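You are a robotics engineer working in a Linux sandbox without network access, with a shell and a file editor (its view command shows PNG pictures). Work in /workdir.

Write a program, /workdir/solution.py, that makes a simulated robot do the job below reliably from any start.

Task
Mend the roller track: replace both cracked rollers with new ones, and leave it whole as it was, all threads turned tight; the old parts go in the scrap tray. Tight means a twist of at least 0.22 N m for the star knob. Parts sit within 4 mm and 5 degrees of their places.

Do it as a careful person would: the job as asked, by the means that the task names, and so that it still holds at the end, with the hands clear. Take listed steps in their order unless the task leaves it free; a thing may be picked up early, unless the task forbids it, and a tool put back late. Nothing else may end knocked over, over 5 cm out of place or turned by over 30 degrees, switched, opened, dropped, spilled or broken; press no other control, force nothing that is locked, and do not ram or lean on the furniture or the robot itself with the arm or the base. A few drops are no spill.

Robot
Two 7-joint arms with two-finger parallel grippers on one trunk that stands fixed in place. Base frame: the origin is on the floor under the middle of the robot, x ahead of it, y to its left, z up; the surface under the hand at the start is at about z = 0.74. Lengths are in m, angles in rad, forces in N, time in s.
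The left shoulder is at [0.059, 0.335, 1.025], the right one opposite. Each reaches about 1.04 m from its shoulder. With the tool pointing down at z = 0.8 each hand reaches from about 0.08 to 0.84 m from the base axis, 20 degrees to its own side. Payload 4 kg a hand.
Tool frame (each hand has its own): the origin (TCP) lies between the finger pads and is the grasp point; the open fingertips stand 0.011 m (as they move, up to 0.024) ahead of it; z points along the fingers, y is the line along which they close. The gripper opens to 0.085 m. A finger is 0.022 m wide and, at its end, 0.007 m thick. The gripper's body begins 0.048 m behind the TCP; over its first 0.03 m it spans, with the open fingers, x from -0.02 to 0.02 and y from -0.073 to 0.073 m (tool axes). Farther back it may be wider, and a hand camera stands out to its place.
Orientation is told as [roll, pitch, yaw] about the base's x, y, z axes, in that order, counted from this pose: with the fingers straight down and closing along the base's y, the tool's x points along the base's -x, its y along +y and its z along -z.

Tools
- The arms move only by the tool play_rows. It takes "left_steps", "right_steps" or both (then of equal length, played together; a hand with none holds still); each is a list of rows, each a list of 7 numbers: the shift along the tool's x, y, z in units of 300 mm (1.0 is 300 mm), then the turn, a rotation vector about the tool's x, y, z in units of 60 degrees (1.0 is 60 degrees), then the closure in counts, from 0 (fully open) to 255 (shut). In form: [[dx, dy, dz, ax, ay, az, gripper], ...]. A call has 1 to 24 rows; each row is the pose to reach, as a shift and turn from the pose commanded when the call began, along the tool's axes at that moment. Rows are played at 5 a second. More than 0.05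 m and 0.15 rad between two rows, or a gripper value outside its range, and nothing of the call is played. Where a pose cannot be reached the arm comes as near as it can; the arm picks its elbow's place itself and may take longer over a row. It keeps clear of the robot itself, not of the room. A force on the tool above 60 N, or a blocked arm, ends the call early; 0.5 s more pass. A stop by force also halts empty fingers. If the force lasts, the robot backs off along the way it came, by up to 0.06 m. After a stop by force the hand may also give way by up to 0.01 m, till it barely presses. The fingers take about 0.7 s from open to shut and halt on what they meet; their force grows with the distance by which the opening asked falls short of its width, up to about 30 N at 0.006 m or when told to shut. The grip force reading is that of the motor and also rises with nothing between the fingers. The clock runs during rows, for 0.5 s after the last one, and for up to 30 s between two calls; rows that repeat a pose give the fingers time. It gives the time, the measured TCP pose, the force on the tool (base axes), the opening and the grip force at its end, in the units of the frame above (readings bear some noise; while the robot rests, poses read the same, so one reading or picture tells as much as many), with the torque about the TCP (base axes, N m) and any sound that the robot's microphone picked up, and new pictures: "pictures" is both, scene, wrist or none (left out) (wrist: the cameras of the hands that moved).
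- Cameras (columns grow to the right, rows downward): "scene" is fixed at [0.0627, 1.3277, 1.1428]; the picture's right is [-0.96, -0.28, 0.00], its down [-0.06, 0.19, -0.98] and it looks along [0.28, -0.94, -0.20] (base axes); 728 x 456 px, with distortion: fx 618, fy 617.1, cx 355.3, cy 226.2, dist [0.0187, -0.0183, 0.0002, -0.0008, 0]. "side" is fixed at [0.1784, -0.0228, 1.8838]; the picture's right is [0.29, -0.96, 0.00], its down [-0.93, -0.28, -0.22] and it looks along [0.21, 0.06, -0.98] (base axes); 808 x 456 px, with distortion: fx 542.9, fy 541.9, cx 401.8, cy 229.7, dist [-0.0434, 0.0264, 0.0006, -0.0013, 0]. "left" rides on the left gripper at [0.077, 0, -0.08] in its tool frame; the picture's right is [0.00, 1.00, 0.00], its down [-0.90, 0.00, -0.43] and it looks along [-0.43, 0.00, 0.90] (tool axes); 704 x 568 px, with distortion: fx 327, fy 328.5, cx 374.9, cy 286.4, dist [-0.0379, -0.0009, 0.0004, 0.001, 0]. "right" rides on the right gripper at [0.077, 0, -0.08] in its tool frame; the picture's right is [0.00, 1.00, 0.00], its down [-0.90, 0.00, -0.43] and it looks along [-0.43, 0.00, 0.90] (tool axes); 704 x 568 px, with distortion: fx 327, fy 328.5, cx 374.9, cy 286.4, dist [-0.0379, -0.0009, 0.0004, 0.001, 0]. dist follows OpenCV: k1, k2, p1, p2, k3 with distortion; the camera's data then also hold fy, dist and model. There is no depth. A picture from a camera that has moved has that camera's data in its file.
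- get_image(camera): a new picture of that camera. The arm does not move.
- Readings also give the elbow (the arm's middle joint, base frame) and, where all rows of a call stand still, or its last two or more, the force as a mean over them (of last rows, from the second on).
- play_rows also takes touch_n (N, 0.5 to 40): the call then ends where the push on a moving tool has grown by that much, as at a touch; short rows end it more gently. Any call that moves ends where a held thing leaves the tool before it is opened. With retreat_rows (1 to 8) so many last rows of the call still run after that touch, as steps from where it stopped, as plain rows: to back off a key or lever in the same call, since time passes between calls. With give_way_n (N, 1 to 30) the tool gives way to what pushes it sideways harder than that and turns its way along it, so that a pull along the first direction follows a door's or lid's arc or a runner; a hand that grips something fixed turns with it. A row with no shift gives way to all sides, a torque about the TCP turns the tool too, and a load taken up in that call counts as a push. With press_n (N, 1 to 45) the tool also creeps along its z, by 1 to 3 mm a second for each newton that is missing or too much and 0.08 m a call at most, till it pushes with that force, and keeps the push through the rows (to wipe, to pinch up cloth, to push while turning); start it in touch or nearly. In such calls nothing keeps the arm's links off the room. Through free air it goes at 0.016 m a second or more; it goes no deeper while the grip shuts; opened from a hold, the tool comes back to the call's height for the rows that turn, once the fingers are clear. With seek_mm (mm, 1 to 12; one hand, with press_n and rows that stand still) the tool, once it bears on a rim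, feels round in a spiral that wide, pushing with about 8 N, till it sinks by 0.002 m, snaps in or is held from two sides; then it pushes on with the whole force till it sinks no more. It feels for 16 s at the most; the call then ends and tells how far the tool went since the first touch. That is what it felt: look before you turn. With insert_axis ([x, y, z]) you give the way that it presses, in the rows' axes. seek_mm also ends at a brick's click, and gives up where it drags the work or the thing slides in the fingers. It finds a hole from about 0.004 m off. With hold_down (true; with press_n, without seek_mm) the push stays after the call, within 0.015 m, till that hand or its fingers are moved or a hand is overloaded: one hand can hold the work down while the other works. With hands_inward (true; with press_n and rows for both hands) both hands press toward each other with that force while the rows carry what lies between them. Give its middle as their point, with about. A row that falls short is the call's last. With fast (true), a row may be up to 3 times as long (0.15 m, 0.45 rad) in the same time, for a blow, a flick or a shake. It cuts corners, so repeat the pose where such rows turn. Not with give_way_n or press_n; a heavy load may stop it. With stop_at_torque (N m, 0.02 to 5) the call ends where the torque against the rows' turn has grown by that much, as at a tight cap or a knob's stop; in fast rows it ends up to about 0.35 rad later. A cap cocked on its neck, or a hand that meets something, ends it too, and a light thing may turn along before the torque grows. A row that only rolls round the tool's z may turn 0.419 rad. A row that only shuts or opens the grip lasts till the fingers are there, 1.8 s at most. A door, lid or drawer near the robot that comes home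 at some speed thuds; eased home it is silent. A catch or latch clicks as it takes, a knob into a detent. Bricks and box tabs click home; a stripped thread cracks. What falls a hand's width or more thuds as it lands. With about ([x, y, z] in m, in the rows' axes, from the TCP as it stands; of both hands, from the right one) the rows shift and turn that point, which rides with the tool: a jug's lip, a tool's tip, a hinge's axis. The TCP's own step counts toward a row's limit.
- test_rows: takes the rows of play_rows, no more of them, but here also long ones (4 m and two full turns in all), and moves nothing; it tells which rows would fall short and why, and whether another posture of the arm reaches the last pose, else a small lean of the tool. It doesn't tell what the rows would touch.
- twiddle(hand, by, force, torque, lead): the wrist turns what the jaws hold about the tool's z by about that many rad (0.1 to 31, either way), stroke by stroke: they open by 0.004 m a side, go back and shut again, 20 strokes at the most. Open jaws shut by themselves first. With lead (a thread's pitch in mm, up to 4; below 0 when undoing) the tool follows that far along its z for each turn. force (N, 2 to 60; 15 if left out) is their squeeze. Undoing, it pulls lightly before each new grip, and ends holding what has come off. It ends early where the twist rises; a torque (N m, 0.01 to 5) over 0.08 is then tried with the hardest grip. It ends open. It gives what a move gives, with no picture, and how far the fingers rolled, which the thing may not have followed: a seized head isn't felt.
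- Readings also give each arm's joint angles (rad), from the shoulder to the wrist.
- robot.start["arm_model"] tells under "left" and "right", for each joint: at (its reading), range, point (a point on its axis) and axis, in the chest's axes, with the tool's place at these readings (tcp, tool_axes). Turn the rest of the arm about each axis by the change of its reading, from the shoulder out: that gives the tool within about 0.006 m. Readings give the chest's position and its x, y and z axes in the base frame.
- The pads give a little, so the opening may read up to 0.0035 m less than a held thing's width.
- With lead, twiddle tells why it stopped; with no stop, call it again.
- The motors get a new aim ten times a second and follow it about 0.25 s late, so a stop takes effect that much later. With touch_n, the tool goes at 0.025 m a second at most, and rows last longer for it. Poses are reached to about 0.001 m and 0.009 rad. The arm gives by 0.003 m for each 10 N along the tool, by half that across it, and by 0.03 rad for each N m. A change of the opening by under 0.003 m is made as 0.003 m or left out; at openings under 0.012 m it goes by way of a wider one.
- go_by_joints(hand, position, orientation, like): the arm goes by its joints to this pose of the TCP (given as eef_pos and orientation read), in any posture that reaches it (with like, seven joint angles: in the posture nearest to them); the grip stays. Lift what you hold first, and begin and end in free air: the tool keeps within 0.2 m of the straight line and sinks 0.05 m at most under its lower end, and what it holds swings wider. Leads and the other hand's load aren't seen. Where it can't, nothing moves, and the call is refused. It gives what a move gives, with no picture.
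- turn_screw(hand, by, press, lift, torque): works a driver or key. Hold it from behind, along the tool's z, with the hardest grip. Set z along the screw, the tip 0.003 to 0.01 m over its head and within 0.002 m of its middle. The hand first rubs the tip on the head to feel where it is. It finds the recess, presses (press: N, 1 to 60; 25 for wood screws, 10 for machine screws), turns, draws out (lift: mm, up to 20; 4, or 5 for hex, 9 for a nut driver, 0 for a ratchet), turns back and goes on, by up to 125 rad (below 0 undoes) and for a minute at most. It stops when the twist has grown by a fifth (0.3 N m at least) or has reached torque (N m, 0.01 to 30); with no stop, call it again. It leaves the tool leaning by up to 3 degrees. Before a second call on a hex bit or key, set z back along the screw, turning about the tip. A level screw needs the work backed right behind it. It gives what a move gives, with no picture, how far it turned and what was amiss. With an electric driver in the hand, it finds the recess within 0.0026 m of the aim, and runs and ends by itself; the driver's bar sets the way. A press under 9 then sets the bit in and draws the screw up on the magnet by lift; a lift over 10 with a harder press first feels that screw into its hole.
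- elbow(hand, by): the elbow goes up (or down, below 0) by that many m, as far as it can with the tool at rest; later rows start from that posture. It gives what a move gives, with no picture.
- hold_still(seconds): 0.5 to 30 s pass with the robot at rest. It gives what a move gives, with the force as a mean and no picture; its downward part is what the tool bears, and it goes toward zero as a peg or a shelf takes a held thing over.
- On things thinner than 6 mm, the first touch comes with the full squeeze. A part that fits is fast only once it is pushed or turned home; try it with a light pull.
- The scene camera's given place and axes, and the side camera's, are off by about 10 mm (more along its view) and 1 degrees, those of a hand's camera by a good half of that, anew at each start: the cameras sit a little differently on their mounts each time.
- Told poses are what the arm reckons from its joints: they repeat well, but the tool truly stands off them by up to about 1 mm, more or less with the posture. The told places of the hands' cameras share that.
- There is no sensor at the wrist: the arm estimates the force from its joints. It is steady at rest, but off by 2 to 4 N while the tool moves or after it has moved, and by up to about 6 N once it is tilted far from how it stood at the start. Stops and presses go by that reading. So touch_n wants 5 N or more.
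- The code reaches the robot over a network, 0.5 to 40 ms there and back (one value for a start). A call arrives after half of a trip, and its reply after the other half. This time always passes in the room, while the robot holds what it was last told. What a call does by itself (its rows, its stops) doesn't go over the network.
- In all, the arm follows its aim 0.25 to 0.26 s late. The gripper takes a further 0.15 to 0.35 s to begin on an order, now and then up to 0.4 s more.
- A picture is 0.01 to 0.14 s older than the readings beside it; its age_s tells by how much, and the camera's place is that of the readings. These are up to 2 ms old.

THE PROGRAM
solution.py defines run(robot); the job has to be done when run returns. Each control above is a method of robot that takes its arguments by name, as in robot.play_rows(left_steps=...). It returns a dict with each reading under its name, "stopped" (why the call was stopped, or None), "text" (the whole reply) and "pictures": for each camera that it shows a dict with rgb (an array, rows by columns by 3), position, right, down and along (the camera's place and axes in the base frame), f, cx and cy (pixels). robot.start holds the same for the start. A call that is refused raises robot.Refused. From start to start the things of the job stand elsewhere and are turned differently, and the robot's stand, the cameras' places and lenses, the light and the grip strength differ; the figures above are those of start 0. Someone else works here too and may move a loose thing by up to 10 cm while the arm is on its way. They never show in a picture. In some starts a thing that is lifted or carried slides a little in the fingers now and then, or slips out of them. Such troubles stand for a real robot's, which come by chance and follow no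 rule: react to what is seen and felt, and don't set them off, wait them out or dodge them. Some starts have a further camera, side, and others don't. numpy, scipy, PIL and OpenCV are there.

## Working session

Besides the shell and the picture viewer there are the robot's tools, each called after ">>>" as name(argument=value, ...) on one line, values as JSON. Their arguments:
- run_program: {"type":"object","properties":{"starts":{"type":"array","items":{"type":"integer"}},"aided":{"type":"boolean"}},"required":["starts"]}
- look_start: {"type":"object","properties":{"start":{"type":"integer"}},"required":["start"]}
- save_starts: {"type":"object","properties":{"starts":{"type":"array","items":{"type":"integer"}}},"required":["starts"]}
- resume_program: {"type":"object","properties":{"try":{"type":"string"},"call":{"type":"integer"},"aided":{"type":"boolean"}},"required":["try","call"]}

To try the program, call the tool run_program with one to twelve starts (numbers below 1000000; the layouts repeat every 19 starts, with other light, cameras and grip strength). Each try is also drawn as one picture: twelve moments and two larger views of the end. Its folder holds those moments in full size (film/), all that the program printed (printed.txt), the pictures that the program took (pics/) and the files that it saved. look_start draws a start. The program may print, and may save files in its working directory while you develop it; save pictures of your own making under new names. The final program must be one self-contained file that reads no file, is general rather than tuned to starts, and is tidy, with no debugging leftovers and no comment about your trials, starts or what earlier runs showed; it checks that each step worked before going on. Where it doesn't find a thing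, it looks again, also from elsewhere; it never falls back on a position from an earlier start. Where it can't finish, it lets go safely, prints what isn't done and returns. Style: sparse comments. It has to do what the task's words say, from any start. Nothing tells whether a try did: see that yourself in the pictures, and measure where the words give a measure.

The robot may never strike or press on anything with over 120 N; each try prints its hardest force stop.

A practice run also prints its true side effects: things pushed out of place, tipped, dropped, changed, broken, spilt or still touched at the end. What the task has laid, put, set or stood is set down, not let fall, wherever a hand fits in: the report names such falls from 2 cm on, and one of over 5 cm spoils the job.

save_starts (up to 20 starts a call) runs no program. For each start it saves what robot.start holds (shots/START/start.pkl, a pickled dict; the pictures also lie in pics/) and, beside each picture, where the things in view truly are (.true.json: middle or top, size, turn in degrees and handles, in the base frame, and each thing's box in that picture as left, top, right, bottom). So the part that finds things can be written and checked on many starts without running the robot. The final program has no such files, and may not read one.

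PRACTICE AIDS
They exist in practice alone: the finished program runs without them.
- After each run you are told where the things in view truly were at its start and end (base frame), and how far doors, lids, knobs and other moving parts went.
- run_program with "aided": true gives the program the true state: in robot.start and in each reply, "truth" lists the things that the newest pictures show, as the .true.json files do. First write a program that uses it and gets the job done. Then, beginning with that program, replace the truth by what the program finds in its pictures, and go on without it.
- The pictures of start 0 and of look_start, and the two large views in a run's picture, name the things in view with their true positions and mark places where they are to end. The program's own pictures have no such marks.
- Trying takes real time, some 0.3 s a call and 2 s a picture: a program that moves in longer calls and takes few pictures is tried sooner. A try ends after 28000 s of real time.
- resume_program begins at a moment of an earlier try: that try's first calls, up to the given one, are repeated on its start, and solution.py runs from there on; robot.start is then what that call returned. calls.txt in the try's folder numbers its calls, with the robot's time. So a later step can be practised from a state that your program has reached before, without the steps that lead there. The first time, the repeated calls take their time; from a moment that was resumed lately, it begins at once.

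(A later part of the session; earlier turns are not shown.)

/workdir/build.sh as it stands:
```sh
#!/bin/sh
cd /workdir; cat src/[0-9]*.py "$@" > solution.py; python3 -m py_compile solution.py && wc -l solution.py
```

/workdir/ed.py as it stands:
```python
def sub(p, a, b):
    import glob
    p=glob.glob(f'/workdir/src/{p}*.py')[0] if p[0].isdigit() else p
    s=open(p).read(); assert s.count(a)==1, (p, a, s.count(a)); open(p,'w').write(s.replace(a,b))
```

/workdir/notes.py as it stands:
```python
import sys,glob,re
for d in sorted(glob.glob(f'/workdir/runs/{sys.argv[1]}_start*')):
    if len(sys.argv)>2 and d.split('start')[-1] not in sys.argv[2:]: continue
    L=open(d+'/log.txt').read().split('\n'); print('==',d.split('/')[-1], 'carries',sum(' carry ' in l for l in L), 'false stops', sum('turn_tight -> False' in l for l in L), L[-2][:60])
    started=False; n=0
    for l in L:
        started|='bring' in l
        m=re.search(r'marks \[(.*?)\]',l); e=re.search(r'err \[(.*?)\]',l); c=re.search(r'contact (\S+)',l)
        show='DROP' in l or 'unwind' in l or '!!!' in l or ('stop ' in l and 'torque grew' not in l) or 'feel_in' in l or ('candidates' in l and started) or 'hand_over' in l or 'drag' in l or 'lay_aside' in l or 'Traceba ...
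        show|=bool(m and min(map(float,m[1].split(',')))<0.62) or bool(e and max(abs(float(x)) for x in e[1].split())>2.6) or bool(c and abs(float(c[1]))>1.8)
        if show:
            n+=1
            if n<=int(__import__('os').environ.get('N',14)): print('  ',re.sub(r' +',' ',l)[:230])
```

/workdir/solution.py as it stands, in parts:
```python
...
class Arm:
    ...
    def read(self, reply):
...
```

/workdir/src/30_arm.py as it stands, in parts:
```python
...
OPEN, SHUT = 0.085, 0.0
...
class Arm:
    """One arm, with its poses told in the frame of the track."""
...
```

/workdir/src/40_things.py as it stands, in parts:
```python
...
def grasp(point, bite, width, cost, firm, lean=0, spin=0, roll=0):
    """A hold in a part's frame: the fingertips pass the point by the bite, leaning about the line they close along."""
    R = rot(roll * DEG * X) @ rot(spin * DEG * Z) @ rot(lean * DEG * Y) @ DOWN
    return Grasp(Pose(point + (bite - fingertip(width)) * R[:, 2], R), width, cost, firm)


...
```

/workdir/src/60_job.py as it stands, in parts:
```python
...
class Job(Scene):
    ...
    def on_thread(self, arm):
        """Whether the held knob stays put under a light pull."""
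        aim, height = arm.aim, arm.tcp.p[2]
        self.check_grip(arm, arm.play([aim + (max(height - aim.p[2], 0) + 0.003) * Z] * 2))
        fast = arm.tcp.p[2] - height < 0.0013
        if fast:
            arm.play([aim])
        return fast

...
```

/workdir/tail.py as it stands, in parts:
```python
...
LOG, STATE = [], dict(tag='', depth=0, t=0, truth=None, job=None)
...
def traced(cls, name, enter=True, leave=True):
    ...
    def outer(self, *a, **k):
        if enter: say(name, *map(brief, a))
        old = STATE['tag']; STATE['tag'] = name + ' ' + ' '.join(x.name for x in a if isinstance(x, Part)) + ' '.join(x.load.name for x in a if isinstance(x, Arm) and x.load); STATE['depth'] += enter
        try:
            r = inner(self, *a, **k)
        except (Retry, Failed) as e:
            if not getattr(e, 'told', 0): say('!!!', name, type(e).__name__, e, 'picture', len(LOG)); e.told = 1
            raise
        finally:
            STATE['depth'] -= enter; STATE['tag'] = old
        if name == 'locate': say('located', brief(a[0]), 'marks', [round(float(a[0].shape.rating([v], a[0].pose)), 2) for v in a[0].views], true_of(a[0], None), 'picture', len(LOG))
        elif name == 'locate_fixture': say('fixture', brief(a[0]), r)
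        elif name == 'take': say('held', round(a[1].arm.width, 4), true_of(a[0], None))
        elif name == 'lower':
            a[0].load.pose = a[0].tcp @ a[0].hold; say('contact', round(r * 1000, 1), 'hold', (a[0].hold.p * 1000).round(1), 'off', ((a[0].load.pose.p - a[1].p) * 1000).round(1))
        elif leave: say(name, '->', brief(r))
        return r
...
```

```bash
cd /workdir; N=12 python3 notes.py 036; for s in 546 533 539 542 534; do echo == $s; grep PULL runs/036_start$s/q.txt | awk '{printf "%s/%s/%s(%s) ", $6,$8,substr($12,1,1),substr($4,1,1)} END {print ""}'; grep -E "carry <rail|leaflet" runs/036_start$s/log.txt | cut -c1-200; done
```

```text
== 036_start533 carries 15 false stops 1  1561  END 1500 s real
    655 contact 2.0 hold [ 0. 0.2 12.3] off [-0.1 0.5 2. ]
    812 stop left route rail stopped in row 5 (left hand): the held thing left the tool; the commanded pose is now the at [0.139 0.484 0.094] w 0.0 post [0.47 0.76 1.6 0.56] q [-0.29 0.64 0.27 1.8 -0.7 0.77 -1.58]
    814 !!! route Retry it slipped out picture 91
    827 candidates -> [(0.97, [218, 492, 10], 90)]
    838 candidates -> [(0.96, [218, 492, 11], 90)]
    838 hand_over <rail [218 492 11] yaw 151.7 tilt 89.7>
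    900 lay_aside right
    946 stop right route rail stopped in row 3 (right hand): the held thing left the tool; the commanded pose is now the at [ 0.03 -0.169 0.121] w 0.0 post [0.41 0.74 0.37 0.66] q [ 0.17 0.46 -0.26 1.97 0.17 0.73 0.4 ]
    948 !!! route Retry it slipped out picture 101
    957 candidates -> [(0.93, [42, -188, 61], 12)]
    968 candidates -> [(0.94, [42, -189, 60], 12)]
    1038 candidates -> [(0.91, [17, -507, 14], 1), (0.36, [16, -512, 32], 8)]
== 036_start534 carries 14 false stops 1  1380  END 1258 s real
    300 candidates -> [(0.7, [-101, 1, 91], 2), (0.36, [-100, 1, 107], 176), (0.34, [-70, 103, 63], 138), (0.32, [-73, -105, 22], 71)]
    884 contact 2.8 hold [ 0. 0. 14.4] off [0.2 0.3 2.8]
    922 !!! take Retry the grasp missed picture 103
== 036_start539 carries 14 false stops 0  1368  END 1216 s real
    923 !!! take Retry the grasp missed picture 103
== 036_start542 carries 13 false stops 0  1337  END 1183 s real
    895 contact -4.7 hold [ 1.2 -0.4 28.9] off [-0.7 -0.1 -4.7]
== 036_start546 carries 15 false stops 0  1338  END 1196 s real
    501 contact 2.3 hold [-0.4 -0.1 13.7] off [0.2 0.3 2.3]
    813 contact 2.6 hold [-0. -0. 21.2] off [-0.1 0.6 2.5]
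    893 !!! take Retry the grasp missed picture 99
    931 contact 2.1 hold [-0.3 -0. 14.5] off [-0.2 -0.4 2.1]
    1134 !!! take Retry it is not where it was seen picture 114
    1144 candidates -> [(0.9, [271, -293, 13], 1), (0.48, [272, -293, 29], 177)]
== 546
2.5/0.0/T(u) 3.5/0.0/T(u) 3.4/0.0/T(u) 2.8/0.0/T(u) 3.0/0.0/T(u) 2.7/0.0/T(u) 3.4/0.0/T(u) 3.1/0.0/T(u) 2.8/0.1/T(u) 2.5/3.0/F(u) 2.4/0.0/T(u) 2.4/0.0/T(u) 2.6/0.0/T(u) 2.9/0.0/T(u) 3.3/0.0/T(u) 2.6/0.0/T(u) 2.7/0.0/T(u) 2.3/0.0/T(u) 2.5/0.0/T(u) 1.6/1.9/F(u) 0.0/0.0/T(s) 0.0/0.0/T(s) 
  106  leaflet ('[291  70   0]', 4.9)
  468    carry <rail [100   0  65] yaw 90.0 tilt 1.6> left w 0.021 off [ 0.  0. -9.] lean 2/0 to [0.08 0.48 0.01] final False
  524    carry <rail [-101    0   65] yaw 90.0 tilt 0.7> right w 0.021 off [ 0.  0. -9.] lean 1/0 to [ 0.08 -0.48  0.01] final False
  788    carry <rail [  85 -480   13] yaw 0.2 tilt 0.4> right w 0.021 off [ 0. -0. -2.] lean 12/12 to [ 0.08 -0.48  0.01] final False
  821    carry <rail [  84 -482   13] yaw 0.1 tilt 0.0> right w 0.021 off [ 0.  0. -9.] lean 0/0 to [-0.1   0.    0.06] final True
  875    carry <rail [ 85 480  13] yaw -180.0 tilt 0.2> left w 0.021 off [ 0.  1. -2.] lean 22/22 to [0.08 0.48 0.01] final False
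  899    carry <rail [ 86 480  13] yaw 179.9 tilt 0.2> left w 0.021 off [ 0.  0. -9.] lean 0/0 to [0.1  0.   0.06] final True
== 533
1.3/0.0/T(u) 1.3/0.0/T(u) 1.4/0.0/T(u) 1.0/0.0/T(u) 0.9/0.0/T(u) 0.8/0.0/T(u) 0.9/0.0/T(u) 0.8/0.0/T(u) 0.8/2.8/F(u) 1.5/0.0/T(u) 0.7/0.0/T(u) 0.6/0.0/T(u) 1.1/0.0/T(u) 1.1/0.1/T(u) 0.8/0.0/T(u) 0.1/0.1/T(u) 1.0/0.0/T(u) 0.3/0.0/T(u) 0.2/2.6/F(u) -0.7/0.0/T(s) 0.8/0.0/T(s) 
  109  leaflet ('[326 -82   0]', 10.2)
  470    carry <rail [101   0  65] yaw 90.0 tilt 1.9> right w 0.021 off [ 0.  0. -9.] lean 2/0 to [ 0.1  -0.48  0.01] final False
  527    carry <rail [-100    0   65] yaw 90.0 tilt 0.7> left w 0.021 off [ 0.  0. -9.] lean 1/0 to [0.2  0.46 0.01] final False
  786    carry <rail [205 459  13] yaw 165.0 tilt 0.1> left w 0.021 off [69.  0. -2.] lean 23/23 to [0.12 0.48 0.01] final False
  926    carry <rail [ 226 -420   14] yaw -0.3 tilt 0.5> right w 0.021 off [ 0.  0. -9.] lean 1/0 to [-0.1   0.    0.06] final True
  989    carry <rail [  42 -189   60] yaw 29.3 tilt 11.8> right w 0.021 off [ 0.  0. -9.] lean 12/0 to [-0.1   0.    0.06] final True
 1049    carry <rail [  16 -508   14] yaw 1.1 tilt 0.4> right w 0.021 off [ 0. -0. -2.] lean 12/12 to [ 0.08 -0.48  0.01] final False
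 1086    carry <rail [  84 -481   14] yaw -0.1 tilt 0.4> right w 0.021 off [ 0.  0. -9.] lean 0/0 to [0.1  0.   0.06] final True
== 539
0.9/0.0/T(u) 1.5/0.0/T(u) 1.6/0.0/T(u) 1.4/0.1/T(u) 1.7/0.0/T(u) 1.8/0.0/T(u) 1.0/0.0/T(u) 0.9/0.0/T(u) 1.1/3.1/F(u) 0.9/0.0/T(u) 2.0/0.0/T(u) 2.1/0.0/T(u) 1.5/0.1/T(u) 1.6/0.0/T(u) 1.0/0.0/T(u) 1.6/0.0/T(u) 1.8/0.0/T(u) 1.1/0.0/T(u) 0.7/2.4/F(u) 0.7/0.1/T(s) 0.6/0.0/T(s) 
  109  leaflet ('[283 -91   0]', 8.7)
  483    carry <rail [100   0  65] yaw 90.0 tilt 2.1> right w 0.021 off [ 0.  0. -9.] lean 2/0 to [ 0.1  -0.48  0.01] final False
  548    carry <rail [-100    0   65] yaw 90.0 tilt 0.6> left w 0.021 off [ 0.  0. -9.] lean 1/0 to [0.22 0.46 0.01] final False
  819    carry <rail [226 460  13] yaw 149.8 tilt 0.2> left w 0.021 off [110.   0.  -9.] lean 0/0 to [0.16 0.46 0.01] final False
  855    carry <rail [165 460  13] yaw 179.8 tilt 0.7> left w 0.021 off [ 0.  0. -9.] lean 1/0 to [-0.1   0.    0.06] final True
  905    carry <rail [ 106 -480   13] yaw -0.1 tilt 0.4> right w 0.021 off [ 0. -0. -2.] lean 12/12 to [ 0.1  -0.48  0.01] final False
  936    carry <rail [ 106 -479   13] yaw -0.3 tilt 0.5> right w 0.021 off [ 0.  0. -9.] lean 1/0 to [0.1  0.   0.06] final True
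== 542
0.5/0.0/T(u) 1.2/0.0/T(u) 1.2/0.0/T(u) 1.0/0.0/T(u) 1.6/0.0/T(u) 1.1/0.0/T(u) 0.9/0.0/T(u) 1.2/0.0/T(u) 1.0/0.1/T(u) 0.9/2.4/F(u) 0.5/0.0/T(u) 0.8/0.0/T(u) 0.2/0.0/T(u) 0.9/0.0/T(u) 1.1/0.0/T(u) 0.9/0.0/T(u) 0.9/0.0/T(u) 0.6/0.1/T(u) 0.8/0.0/T(u) 0.2/3.0/F(u) 0.8/0.0/T(s) 0.8/0.0/T(s) 
  103  leaflet ('[301 -96   0]', 8.0)
  474    carry <rail [100   0  65] yaw 90.0 tilt 0.2> right w 0.021 off [ 0.  0. -9.] lean 0/0 to [ 0.1  -0.48  0.01] final False
  539    carry <rail [-100    0   65] yaw 89.9 tilt 0.6> left w 0.021 off [ 0.  0. -9.] lean 1/0 to [0.14 0.46 0.01] final False
  799    carry <rail [146 460  13] yaw 150.1 tilt 0.1> left w 0.021 off [28.  0. -3.] lean 30/30 to [-0.1   0.    0.06] final True
  865    carry <rail [ 106 -480   13] yaw 0.2 tilt 0.6> right w 0.021 off [ 0. -0. -2.] lean 13/12 to [ 0.1  -0.48  0.01] final False
  903    carry <rail [ 103 -481   13] yaw -0.0 tilt 0.2> right w 0.021 off [ 0.  0. -9.] lean 0/0 to [0.1  0.   0.06] final True
== 534
1.1/0.0/T(u) 0.9/0.0/T(u) 1.5/0.0/T(u) 1.5/0.0/T(u) 1.5/0.0/T(u) 0.7/0.0/T(u) 1.1/0.0/T(u) 0.9/0.1/T(u) 0.8/0.1/T(u) 0.2/2.8/F(u) 1.2/0.0/T(u) 1.1/0.0/T(u) 1.3/0.0/T(u) 1.3/0.0/T(u) 0.7/0.0/T(u) 0.8/0.0/T(u) 0.5/0.1/T(u) 0.8/0.0/T(u) 0.5/0.0/T(u) 0.4/2.8/F(u) 0.8/0.0/T(s) 0.8/0.0/T(s) 
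  104  leaflet ('[284 -66   0]', -9.5)
  494    carry <rail [100   0  65] yaw 90.0 tilt 2.0> right w 0.021 off [ 0.  0. -9.] lean 2/0 to [ 0.1  -0.48  0.01] final False
  557    carry <rail [-101    0   65] yaw 89.9 tilt 0.4> left w 0.021 off [ 0.  0. -9.] lean 0/0 to [0.24 0.46 0.01] final False
  813    carry <rail [246 460  14] yaw 150.2 tilt 0.3> left w 0.021 off [110.   0.  -9.] lean 0/0 to [0.16 0.46 0.01] final False
  852    carry <rail [165 461  13] yaw -179.8 tilt 0.0> left w 0.021 off [ 0.  0. -9.] lean 0/0 to [-0.1   0.    0.06] final True
  904    carry <rail [ 106 -480   13] yaw 0.1 tilt 0.1> right w 0.021 off [ 0. -0. -2.] lean 12/12 to [ 0.1  -0.48  0.01] final False
  928    carry <rail [ 106 -479   13] yaw -0.1 tilt 0.2> right w 0.021 off [ 0.  0. -9.] lean 0/0 to [0.1  0.   0.06] final True
```

```bash
cd /workdir && sed -i 's/fast = arm.tcp.p\[2\] - height < 0.0013/fast = arm.tcp.p[2] - height < 0.0008/' src/60_job.py; for p in "534 900 930" "539 900 940" "546 780 900" "533 780 830" "533 1045 1090" "542 860 905"; do set -- $p; echo == $1; awk -v a=$2 -v b=$3 '$1>=a && $1<=b' runs/036_start$1/log.txt | cut -c1-190; done
```

```text
== 534
  904    located <rail [ 106 -480   13] yaw 0.1 tilt 0.1> marks [0.97, 0.93] err [-1.1 -1.1  0. ] true yaw -180.0 tilt 0 picture 102
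  904    carry <rail [ 106 -480   13] yaw 0.1 tilt 0.1> right w 0.021 off [ 0. -0. -2.] lean 12/12 to [ 0.1  -0.48  0.01] final False
  922      !!! take Retry the grasp missed picture 103
  928    located <rail [ 106 -479   13] yaw -0.1 tilt 0.2> marks [0.97, 0.96] err [-0.9 -0.3  0.1] true yaw -180.0 tilt 0 picture 105
  928    carry <rail [ 106 -479   13] yaw -0.1 tilt 0.2> right w 0.021 off [ 0.  0. -9.] lean 0/0 to [0.1  0.   0.06] final True
== 539
  905    located <rail [ 106 -480   13] yaw -0.1 tilt 0.4> marks [0.97, 0.96] err [-0.4 -0.   0.2] true yaw 180.0 tilt 0 picture 102
  905    carry <rail [ 106 -480   13] yaw -0.1 tilt 0.4> right w 0.021 off [ 0. -0. -2.] lean 12/12 to [ 0.1  -0.48  0.01] final False
  923      !!! take Retry the grasp missed picture 103
  930    located <rail [ 106 -479   13] yaw -0.3 tilt 0.5> marks [0.97, 0.95] err [-0.5 -0.3  0.3] true yaw 180.0 tilt 0 picture 105
  936    carry <rail [ 106 -479   13] yaw -0.3 tilt 0.5> right w 0.021 off [ 0.  0. -9.] lean 1/0 to [0.1  0.   0.06] final True
== 546
  788    located <rail [  85 -480   13] yaw 0.2 tilt 0.4> marks [0.97, 0.95] err [-0.9 -1.4  0.2] true yaw -180.0 tilt 0 picture 88
  788    carry <rail [  85 -480   13] yaw 0.2 tilt 0.4> right w 0.021 off [ 0. -0. -2.] lean 12/12 to [ 0.08 -0.48  0.01] final False
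  804      held 0.0208 err [-0.9 -1.4  0.2] true yaw -180.0 tilt 0
  813      contact 2.6 hold [-0.  -0.  21.2] off [-0.1  0.6  2.5]
  821    located <rail [  84 -482   13] yaw 0.1 tilt 0.0> marks [0.97, 0.94] err [-0.8 -0.9  0. ] true yaw -180.0 tilt 0 picture 92
  821    carry <rail [  84 -482   13] yaw 0.1 tilt 0.0> right w 0.021 off [ 0.  0. -9.] lean 0/0 to [-0.1   0.    0.06] final True
  836      held 0.0213 err [-0.7 -0.9  0.1] true yaw -180.0 tilt 0
  853      contact 0.5 hold [-0.2  0.4 14.4] off [0.4 0.1 0.5]
  862    located <rail [-100    0   65] yaw 90.2 tilt 1.8> marks [0.83, 0.92] err [-1.1 -0.2 -0. ] true yaw -90.0 tilt 0 picture 96
  862  bring <rail [ 85 480  13] yaw -180.0 tilt 0.2>  
  875    located <rail [ 85 480  13] yaw -180.0 tilt 0.2> marks [0.87, 0.96] err [-0.6  0.1  0.3] true yaw 0.0 tilt 0 picture 98
  875    carry <rail [ 85 480  13] yaw -180.0 tilt 0.2> left w 0.021 off [ 0.  1. -2.] lean 22/22 to [0.08 0.48 0.01] final False
  893      !!! take Retry the grasp missed picture 99
  899    located <rail [ 86 480  13] yaw 179.9 tilt 0.2> marks [0.97, 0.84] err [-0.2  0.   0.4] true yaw 0.0 tilt 0 picture 101
  899    carry <rail [ 86 480  13] yaw 179.9 tilt 0.2> left w 0.021 off [ 0.  0. -9.] lean 0/0 to [0.1  0.   0.06] final True
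== 533
  786    located <rail [205 459  13] yaw 165.0 tilt 0.1> marks [0.97, 0.97] err [ 0.6 -0.6  0. ] true yaw -15.0 tilt 0 picture 90
  786    carry <rail [205 459  13] yaw 165.0 tilt 0.1> left w 0.021 off [69.  0. -2.] lean 23/23 to [0.12 0.48 0.01] final False
  810      held 0.0209 err [ 0.7 -0.3  0.3] true yaw -15.0 tilt 0
  812      stop left route rail stopped in row 5 (left hand): the held thing left the tool; the commanded pose is now the  at [0.139 0.484 0.094] w 0.0 post [0.47 0.76 1.6  0.56] q [-0.29  0
  814      !!! route Retry it slipped out picture 91
  827    candidates -> [(0.97, [218, 492, 10], 90)]
== 533
 1049    located <rail [  16 -508   14] yaw 1.1 tilt 0.4> marks [0.94, 0.96] err [1.5 2.2 0.9] true yaw -179.0 tilt 0 picture 119
 1049    carry <rail [  16 -508   14] yaw 1.1 tilt 0.4> right w 0.021 off [ 0. -0. -2.] lean 12/12 to [ 0.08 -0.48  0.01] final False
 1065      held 0.023 err [1.6 2.1 0.8] true yaw -179.0 tilt 0
 1078      contact -1.4 hold [ 1.2  0.2 28. ] off [ 0.2  0.  -1.5]
 1086    located <rail [  84 -481   14] yaw -0.1 tilt 0.4> marks [0.96, 0.9] err [2.2 1.6 0.7] true yaw 180.0 tilt 0 picture 123
 1086    carry <rail [  84 -481   14] yaw -0.1 tilt 0.4> right w 0.021 off [ 0.  0. -9.] lean 0/0 to [0.1  0.   0.06] final True
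== 542
  865    located <rail [ 106 -480   13] yaw 0.2 tilt 0.6> marks [0.97, 0.94] err [-0.1 -0.8  0.3] true yaw -180.0 tilt 0 picture 96
  865    carry <rail [ 106 -480   13] yaw 0.2 tilt 0.6> right w 0.021 off [ 0. -0. -2.] lean 13/12 to [ 0.1  -0.48  0.01] final False
  881      held 0.0224 err [-0.  -0.8  0.1] true yaw -180.0 tilt 0
  895      contact -4.7 hold [ 1.2 -0.4 28.9] off [-0.7 -0.1 -4.7]
  903    located <rail [ 103 -481   13] yaw -0.0 tilt 0.2> marks [0.97, 0.92] err [ 0.  -0.2  0.2] true yaw -180.0 tilt 0 picture 100
  903    carry <rail [ 103 -481   13] yaw -0.0 tilt 0.2> right w 0.021 off [ 0.  0. -9.] lean 0/0 to [0.1  0.   0.06] final True
```

```bash
cd /workdir && cat > e.py <<'E'
from ed import sub
sub('40', "grasp(x * X, 0.002, 0.021, abs(x) * 40 + abs(roll) / 3,", "grasp(x * X, 0.002, 0.0245, abs(x) * 40 + abs(roll) / 3,")
E
python3 e.py
cat >> tail.py <<'E'
_grip = Arm.grip
def grip(self, opening):
    w = _grip(self, opening)
    if opening == SHUT and STATE['tag'].startswith('take'): STATE['w'] = w
    return w
Arm.grip = grip
E
sed -i "s/say('!!!', name, type(e).__name__, e, 'picture', len(LOG))/say('!!!', name, type(e).__name__, e, 'picture', len(LOG), 'w', STATE.get('w'))/" tail.py
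./build.sh tail.py x_near.py; sed -n 1,60p t34.py
```

```text
1571 solution.py
exec(open('/workdir/t23.py').read().split("if __name__=='__main__'")[0])
def true_leaflet(L):
    for i in range(len(L)):
        for n,c,yaw,t in L.truth(i,'leaflet'): return level(c*(1,1,0),(yaw+90)*DEG)
rng=np.random.default_rng(int(sys.argv[1])); seen=set(); bad=n=0
for d in sorted(glob.glob('runs/028_*')+glob.glob('runs/032_*')+glob.glob('runs/026_*')):
    run,s=d[5:8],int(d.split('start')[1])
    if s%19 in seen or (s%19)%2!=int(sys.argv[1])%2: continue
    seen.add(s%19); L=Log(run,s); i=[k for k,l in enumerate(L.log) if 'cracked' in l['tag']][0]; L,J=job(run,s,i)
    rollers=[t for t in J.things if isinstance(t,Roller)]; spares=[t for t in rollers if t.pose.p[2]<.035]
    old=[t for t in rollers if abs(abs(t.pose.p[1])-.078)<.005 and t.pose.p[2]>.035]
    for t,o in zip(spares,old): t.seat=o.pose; o.lost=True
    for t in rollers:
        if t not in spares: t.seat=t.pose
    out=[]; T=true_leaflet(L); J.things[0].place_leaflet(T)
    for part in spares+J.rails+J.knobs:
        home=part.pose
        for k in range(24):
            a=rng.uniform(0,2*np.pi); p=home.p+rng.uniform(.06,.1)*rot(a*Z)@X
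            pose=level(p*(1,1,0),heading(home.R[:,0])+rng.uniform(-.1,.1)); pose=pose+-pose(part.body)[:,2].min()*Z
            part.pose=home
            solids=[x for t in J.things[1:] if t is not part and not t.lost for x in t.obstacles()]+Bench.frame+[(T,np.array([.1,.215,.1]),0)]
            if not over_table(pose(part.body)).all() or gap(pose(part.body),solids).min()<.005 or (abs(p[0])<.1 and -.38<p[1]<.16): continue
            part.pose=pose; n+=1
            def travel(arm,t,o): raise StopIteration(sys._getframe(1).f_locals['shift'])
            J.travel=travel
            for drags in range(6):
                try: w=J.way(part,J.at_seat,False)
                except Failed as e: w=None
                if w: break
                try: J.drag(part)
                except StopIteration as e: part.pose=part.pose+e.value
                except Failed: break
            if not w: bad+=1
            if drags or not w: out.append((type(part).__name__,(p[:2]*1000).round().astype(int).tolist(),drags,'ok' if w else 'DEAD'))
        part.pose=home
    print(s%19,L.c0[:2].round(2),out,flush=True)
print(bad,n)
```

>>> run_program(starts=[565,553,558,548], aided=true)

```text
start 565: the program ran to its end; ended at 1373 s after 892 calls; force stops 0; side effects: none; picture: runs/037_start565/film.png
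truly, at the start (base frame, m): roller middle [0.395, 0.21, 0.782], turned -90.0 degrees; roller middle [0.262, 0.302, 0.755], turned -78.0 degrees; roller middle [0.395, 0.106, 0.782], turned -90.0 degrees; roller middle [0.395, 0.054, 0.782], turned -90.0 degrees; roller middle [0.32, 0.365, 0.766], turned -87.0 degrees; roller middle [0.395, -0.05, 0.782], turned -90.0 degrees; guide rail middle [0.295, 0.08, 0.805], turned -90.0 degrees; guide rail middle [0.495, 0.08, 0.805], turned -90.0 degrees; star knob middle [0.295, 0.08, 0.832], turned -90.0 degrees; star knob middle [0.495, 0.08, 0.832], turned -90.0 degrees; cracked roller middle [0.395, 0.158, 0.782], turned -90.0 degrees; cracked roller middle [0.395, 0.002, 0.782], turned -90.0 degrees; track scrap top [0.395, -0.23, 0.744], turned -90.0 degrees; scrap tray middle [0.395, -0.23, 0.757], turned -90.0 degrees; roller cradle middle [0.318, 0.397, 0.756], turned -87.0 degrees; leaflet middle [0.685, 0.155, 0.873], turned -85.0 degrees
truly, at the end (base frame, m): roller middle [0.395, 0.21, 0.782], turned -90.0 degrees; roller middle [0.394, 0.158, 0.782], turned -90.0 degrees; roller middle [0.395, 0.106, 0.782], turned -90.0 degrees; roller middle [0.395, 0.054, 0.782], turned -90.0 degrees; roller middle [0.394, 0.002, 0.782], turned -90.0 degrees; roller middle [0.395, -0.05, 0.782], turned -90.0 degrees; guide rail middle [0.295, 0.08, 0.805], turned -90.0 degrees; guide rail middle [0.495, 0.08, 0.805], turned -90.0 degrees; star knob middle [0.295, 0.08, 0.832], turned 105.0 degrees; star knob middle [0.495, 0.08, 0.832], turned 90.0 degrees; cracked roller middle [0.395, -0.254, 0.759], turned -90.0 degrees; cracked roller middle [0.394, -0.205, 0.759], turned -90.0 degrees; track scrap top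 [0.395, -0.23, 0.744], turned -90.0 degrees; scrap tray middle [0.395, -0.23, 0.757], turned -90.0 degrees; roller cradle middle [0.318, 0.398, 0.756], turned -87.0 degrees

start 553: the program ran to its end; ended at 1369 s after 899 calls; force stops 0; side effects: none; picture: runs/037_start553/film.png
truly, at the start (base frame, m): roller middle [0.395, 0.16, 0.782], turned -90.0 degrees; roller middle [0.439, 0.429, 0.758], turned -40.0 degrees; roller middle [0.395, 0.056, 0.782], turned -90.0 degrees; roller middle [0.395, 0.004, 0.782], turned -90.0 degrees; roller middle [0.436, 0.237, 0.755], turned 83.0 degrees; roller middle [0.395, -0.1, 0.782], turned -90.0 degrees; guide rail middle [0.295, 0.03, 0.805], turned -90.0 degrees; guide rail middle [0.495, 0.03, 0.805], turned -90.0 degrees; star knob middle [0.295, 0.03, 0.832], turned -90.0 degrees; star knob middle [0.495, 0.03, 0.832], turned -90.0 degrees; cracked roller middle [0.395, 0.108, 0.782], turned -90.0 degrees; cracked roller middle [0.395, -0.048, 0.782], turned -90.0 degrees; track scrap top [0.395, -0.28, 0.744], turned -90.0 degrees; roller cradle middle [0.456, 0.318, 0.756], turned -93.0 degrees; scrap tray middle [0.395, -0.28, 0.757], turned -90.0 degrees; leaflet middle [0.679, -0.032, 0.873], turned -99.0 degrees
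truly, at the end (base frame, m): roller middle [0.395, 0.16, 0.782], turned -90.0 degrees; roller middle [0.396, -0.048, 0.782], turned -90.0 degrees; roller middle [0.395, 0.056, 0.782], turned -90.0 degrees; roller middle [0.395, 0.004, 0.782], turned -90.0 degrees; roller middle [0.395, 0.108, 0.782], turned 90.0 degrees; roller middle [0.395, -0.1, 0.782], turned -90.0 degrees; guide rail middle [0.296, 0.03, 0.805], turned -90.0 degrees; guide rail middle [0.495, 0.03, 0.805], turned -90.0 degrees; star knob middle [0.295, 0.03, 0.832], turned 116.0 degrees; star knob middle [0.495, 0.03, 0.832], turned 80.0 degrees; cracked roller middle [0.408, -0.304, 0.759], turned -90.0 degrees; cracked roller middle [0.395, -0.255, 0.759], turned -90.0 degrees; track scrap top [0.395, -0.28, 0.744], turned -90.0 degrees; scrap tray middle [0.395, -0.28, 0.757], turned -90.0 degrees; roller cradle middle [0.456, 0.318, 0.756], turned -93.0 degrees

start 558: the program ran to its end; ended at 1412 s after 924 calls; force stops 0; side effects: none; picture: runs/037_start558/film.png
truly, at the start (base frame, m): roller middle [0.395, 0.11, 0.782], turned -90.0 degrees; roller middle [0.437, 0.385, 0.758], turned 173.0 degrees; roller middle [0.395, 0.006, 0.782], turned -90.0 degrees; roller middle [0.395, -0.046, 0.782], turned -90.0 degrees; roller middle [0.388, 0.243, 0.766], turned -108.0 degrees; roller middle [0.395, -0.15, 0.782], turned -90.0 degrees; guide rail middle [0.295, -0.02, 0.805], turned -90.0 degrees; guide rail middle [0.495, -0.02, 0.805], turned -90.0 degrees; star knob middle [0.295, -0.02, 0.832], turned -90.0 degrees; star knob middle [0.495, -0.02, 0.832], turned -90.0 degrees; cracked roller middle [0.395, 0.058, 0.782], turned -90.0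 degrees; cracked roller middle [0.395, -0.098, 0.782], turned -90.0 degrees; track scrap top [0.395, -0.33, 0.744], turned -90.0 degrees; roller cradle middle [0.398, 0.273, 0.756], turned -108.0 degrees; leaflet middle [0.678, -0.114, 0.873], turned -82.0 degrees; scrap tray middle [0.395, -0.33, 0.757], turned -90.0 degrees
truly, at the end (base frame, m): roller middle [0.395, 0.11, 0.782], turned -90.0 degrees; roller middle [0.395, 0.058, 0.782], turned 90.0 degrees; roller middle [0.395, 0.006, 0.782], turned -90.0 degrees; roller middle [0.395, -0.046, 0.782], turned -90.0 degrees; roller middle [0.396, -0.098, 0.782], turned -90.0 degrees; roller middle [0.395, -0.15, 0.782], turned -90.0 degrees; guide rail middle [0.296, -0.02, 0.805], turned -90.0 degrees; guide rail middle [0.496, -0.02, 0.805], turned -90.0 degrees; star knob middle [0.295, -0.02, 0.832], turned 98.0 degrees; star knob middle [0.495, -0.02, 0.832], turned -105.0 degrees; cracked roller middle [0.406, -0.306, 0.759], turned -90.0 degrees; cracked roller middle [0.407, -0.356, 0.759], turned -90.0 degrees; track scrap top [0.395, -0.33, 0.744], turned -90.0 degrees; scrap tray middle [0.395, -0.33, 0.757], turned -90.0 degrees; roller cradle middle [0.398, 0.273, 0.756], turned -108.0 degrees

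start 548: the program ran to its end; ended at 516 s after 319 calls; force stops 0; side effects: none; picture: runs/037_start548/film.png
truly, at the start (base frame, m): roller middle [0.645, 0.16, 0.782], turned -90.0 degrees; roller middle [0.643, 0.333, 0.76], turned 8.0 degrees; roller middle [0.645, 0.056, 0.782], turned -90.0 degrees; roller middle [0.645, 0.004, 0.782], turned -90.0 degrees; roller middle [0.785, 0.238, 0.755], turned 179.0 degrees; roller middle [0.645, -0.1, 0.782], turned -90.0 degrees; guide rail middle [0.545, 0.03, 0.805], turned -90.0 degrees; guide rail middle [0.745, 0.03, 0.805], turned -90.0 degrees; star knob middle [0.545, 0.03, 0.832], turned -90.0 degrees; star knob middle [0.745, 0.03, 0.832], turned -90.0 degrees; cracked roller middle [0.645, 0.108, 0.782], turned -90.0 degrees; cracked roller middle [0.645, -0.048, 0.782], turned -90.0 degrees; track scrap top [0.645, -0.28, 0.744], turned -90.0 degrees; scrap tray middle [0.645, -0.28, 0.757], turned -90.0 degrees; roller cradle middle [0.615, 0.33, 0.756], turned -88.0 degrees
truly, at the end (base frame, m): roller middle [0.645, 0.16, 0.782], turned -90.0 degrees; roller middle [0.643, 0.333, 0.76], turned 8.0 degrees; roller middle [0.645, 0.056, 0.782], turned -90.0 degrees; roller middle [0.645, 0.004, 0.782], turned -90.0 degrees; roller middle [0.785, 0.238, 0.755], turned 179.0 degrees; roller middle [0.645, -0.1, 0.782], turned -90.0 degrees; guide rail middle [0.545, 0.03, 0.805], turned -90.0 degrees; guide rail middle [0.745, 0.03, 0.805], turned -90.0 degrees; star knob middle [0.545, 0.03, 0.832], turned -90.0 degrees; star knob middle [0.882, -0.193, 0.754], turned -119.0 degrees; cracked roller middle [0.645, 0.108, 0.782], turned -90.0 degrees; cracked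 roller middle [0.645, -0.048, 0.782], turned -90.0 degrees; track scrap top [0.645, -0.28, 0.744], turned -90.0 degrees; roller cradle middle [0.615, 0.33, 0.756], turned -88.0 degrees; scrap tray middle [0.645, -0.28, 0.757], turned -90.0 degrees
Stopped: the star knob lies where no hand can take it. Not done: take the knobs off; take the rails off; put the cracked rollers in the scrap tray; fit the new rollers; check the other rollers; put the rails back; turn the knobs tight.
```

```bash
cd /workdir; N=12 python3 notes.py 037; for s in 565 553 558; do echo == $s; grep -A3 -E "carry <rail.*-2\.\]" runs/037_start$s/log.txt | cut -c1-170; done; echo; tail -22 runs/037_start548/log.txt | cut -c1-200
```

```text
== 037_start548 carries 1 false stops 0   516  END 485 s real
    508 drag <star knob [-100 0 91] yaw 30.1 tilt 1.0>
    508 !!! drag Failed the star knob lies where no hand can take it picture 32 w 0.0353
   Stopped: the star knob lies where no hand can take it. Not done: take the knobs off; take the rails off; put the cracked rollers in the scrap tray; fit the new rollers; check the other rollers; put the rails back; turn the knobs t
== 037_start553 carries 14 false stops 0  1369  END 1248 s real
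    926 contact -5.8 hold [ 1.6 -0. 33.1] off [-0.1 0.6 -5.8]
== 037_start558 carries 14 false stops 1  1412  END 1250 s real
    939 contact 3.3 hold [-0. 0. 21.] off [-0.2 -0.3 3.3]
== 037_start565 carries 14 false stops 2  1374  END 1251 s real
    815 !!! take Retry it is not where it was seen picture 89 w 0.0291
    821 candidates -> [(0.88, [129, -423, 14], 10)]
    908 contact 5.7 hold [ 0. -0. 21.] off [0.4 0.1 5.8]
== 565
  810    carry <rail [  86 -480   13] yaw -0.1 tilt 0.1> right w 0.0245 off [ 0. -0. -2.] lean 12/12 to [ 0.08 -0.48  0.01] final False
  815      !!! take Retry it is not where it was seen picture 89 w 0.0291
  821    candidates -> [(0.88, [129, -423, 14], 10)]
  832    located <rail [ 129 -421   13] yaw -0.0 tilt 0.5> marks [0.97, 0.96] err [-1.2 -1.1  0.4] true yaw 180.0 tilt 0 picture 93
--
  883    carry <rail [ 85 480  13] yaw 179.9 tilt 0.6> left w 0.0245 off [ 0.  1. -2.] lean 23/22 to [0.08 0.48 0.01] final False
  899      held 0.0244 err [-0.7  0.4  0.1] true yaw 0.0 tilt 0
  908      contact 5.7 hold [ 0. -0. 21.] off [0.4 0.1 5.8]
  916    located <rail [ 85 476  13] yaw 179.9 tilt 0.4> marks [0.96, 0.87] err [-0.  -0.1  0.1] true yaw 0.0 tilt 0 picture 103
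== 553
  900    carry <rail [ 105 -480   13] yaw 0.2 tilt 0.3> right w 0.0245 off [ 0. -0. -2.] lean 12/12 to [ 0.1  -0.48  0.01] final False
  914      held 0.0208 err [-1.   0.3  0.1] true yaw -180.0 tilt 0
  926      contact -5.8 hold [ 1.6 -0.  33.1] off [-0.1  0.6 -5.8]
  934    located <rail [ 103 -479   13] yaw 0.1 tilt 0.4> marks [0.97, 0.95] err [-0.7  0.1  0.3] true yaw -180.0 tilt 0 picture 104
== 558
  913    carry <rail [ 105 -480   13] yaw 0.3 tilt 0.1> right w 0.0245 off [ 0. -0. -2.] lean 12/12 to [ 0.1  -0.48  0.01] final False
  929      held 0.022 err [-1.1 -1.1  0.2] true yaw -180.0 tilt 0
  939      contact 3.3 hold [-0.  0. 21.] off [-0.2 -0.3  3.3]
  947    located <rail [ 104 -483   13] yaw 0.1 tilt 0.2> marks [0.96, 0.93] err [-0.8 -1.2  0.1] true yaw -180.0 tilt 0 picture 104

   40  fixture <Cradle [-29 300   0] yaw 2.4> True
   46  candidates -> [(0.94, [-1, 303, 19], 0), (0.43, [6, 287, 60], 24)]
   55  candidates -> [(0.91, [-1, 303, 20], 0)]
   55  located <new roller [ -1 303  20] yaw -81.8 tilt 0.0> marks [0.97, 0.89] err [ 0.8 -0.2 -0.3] true yaw 8.0 tilt 0 picture 12
   65  candidates -> [(0.79, [140, 208, 17], 2), (0.7, [131, 217, 49], 5), (0.4, [124, 152, 82], 17)]
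   75  candidates -> [(0.82, [141, 208, 14], 1)]
   75  located <new roller [141 208  15] yaw -90.9 tilt 0.6> marks [0.79, 0.9] err [ 0.5 -0.2  0.2] true yaw 179.0 tilt 0 picture 16
  113  calibrate -> 
  113  leaflet ('[337  -3   0]', 7.9)
  122  fixture <Tray [   0 -310    0] yaw 0.0> True
  122  bring <star knob [100   0  92] yaw 0.0 tilt 0.0>  
  134    located <star knob [100   0  92] yaw -29.6 tilt 4.4> marks [0.78, 0.86] err [-0.1  0.1 -0.4] true yaw -90.0 tilt 0 picture 26
  134    carry <star knob [100   0  92] yaw -29.6 tilt 4.4> right w 0.0352 off [-8.  0. -6.] lean 30/30 to [ 0.24 -0.22  0.01] final False
  149      held 0.0353 err [0.  0.  0.5] true yaw -90.0 tilt 0
  492      contact 0.6 hold [-5.3  0.2 12.6] off [0.8 0.3 0.6]
  500    located <star knob [ 237 -224   15] yaw -178.6 tilt 0.8> marks [0.91, 0.83] err [-0.3 -1.3  0.6] true yaw -119.0 tilt 0 picture 30
  500  bring <star knob [-100    0   92] yaw 0.0 tilt 0.0>  
  508    located <star knob [-100    0   91] yaw 30.1 tilt 1.0> marks [0.81, 0.83] err [ 0.2 -0.1 -0.5] true yaw -90.0 tilt 0 picture 32
  508    drag <star knob [-100    0   91] yaw 30.1 tilt 1.0>
  508      !!! drag Failed the star knob lies where no hand can take it picture 32 w 0.0353
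Stopped: the star knob lies where no hand can take it. Not done: take the knobs off; take the rails off; put the cracked rollers in the scrap tray; fit the new rollers; check the other rollers; put th
  516  END 485 s real
```

```bash
cd /workdir && cp -r src src_bak4 && ./build.sh && python3 - <<'E'
import ast, re, collections
src = open('solution.py').read(); tree = ast.parse(src)
words = collections.Counter(re.findall(r'[A-Za-z_]\w*', src))
names = set()
for n in ast.walk(tree):
    if isinstance(n, (ast.FunctionDef, ast.ClassDef)): names.add(n.name)
    elif isinstance(n, ast.Name) and isinstance(n.ctx, ast.Store): names.add(n.id)
    elif isinstance(n, ast.Attribute) and isinstance(n.ctx, ast.Store): names.add(n.attr)
    elif isinstance(n, ast.alias): names.add((n.asname or n.name))
print('once:', [n for n in names if words[n] < 2])
for f in ast.walk(tree):
    if isinstance(f, ast.FunctionDef):
        st = {n.id for n in ast.walk(f) if isinstance(n, ast.Name) and isinstance(n.ctx, ast.Store)} | {a.arg for a in f.args.args}
        ld = {n.id for n in ast.walk(f) if isinstance(n, ast.Name) and isinstance(n.ctx, ast.Load)}
        if st - ld - {'_', 'self'}: print(f.name, st - ld - {'_', 'self'})
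print(max(map(len, src.splitlines())), sum(len(l) > 140 for l in src.splitlines()))
print(re.findall(r'truth|open\(|pickle|start \d|trial', src))
E
./build.sh tail.py
```

```text
1433 solution.py
once: ['__matmul__', 'run', '__add__', '__call__']
152 5
['open(', 'open(', 'open(']
1539 solution.py
```

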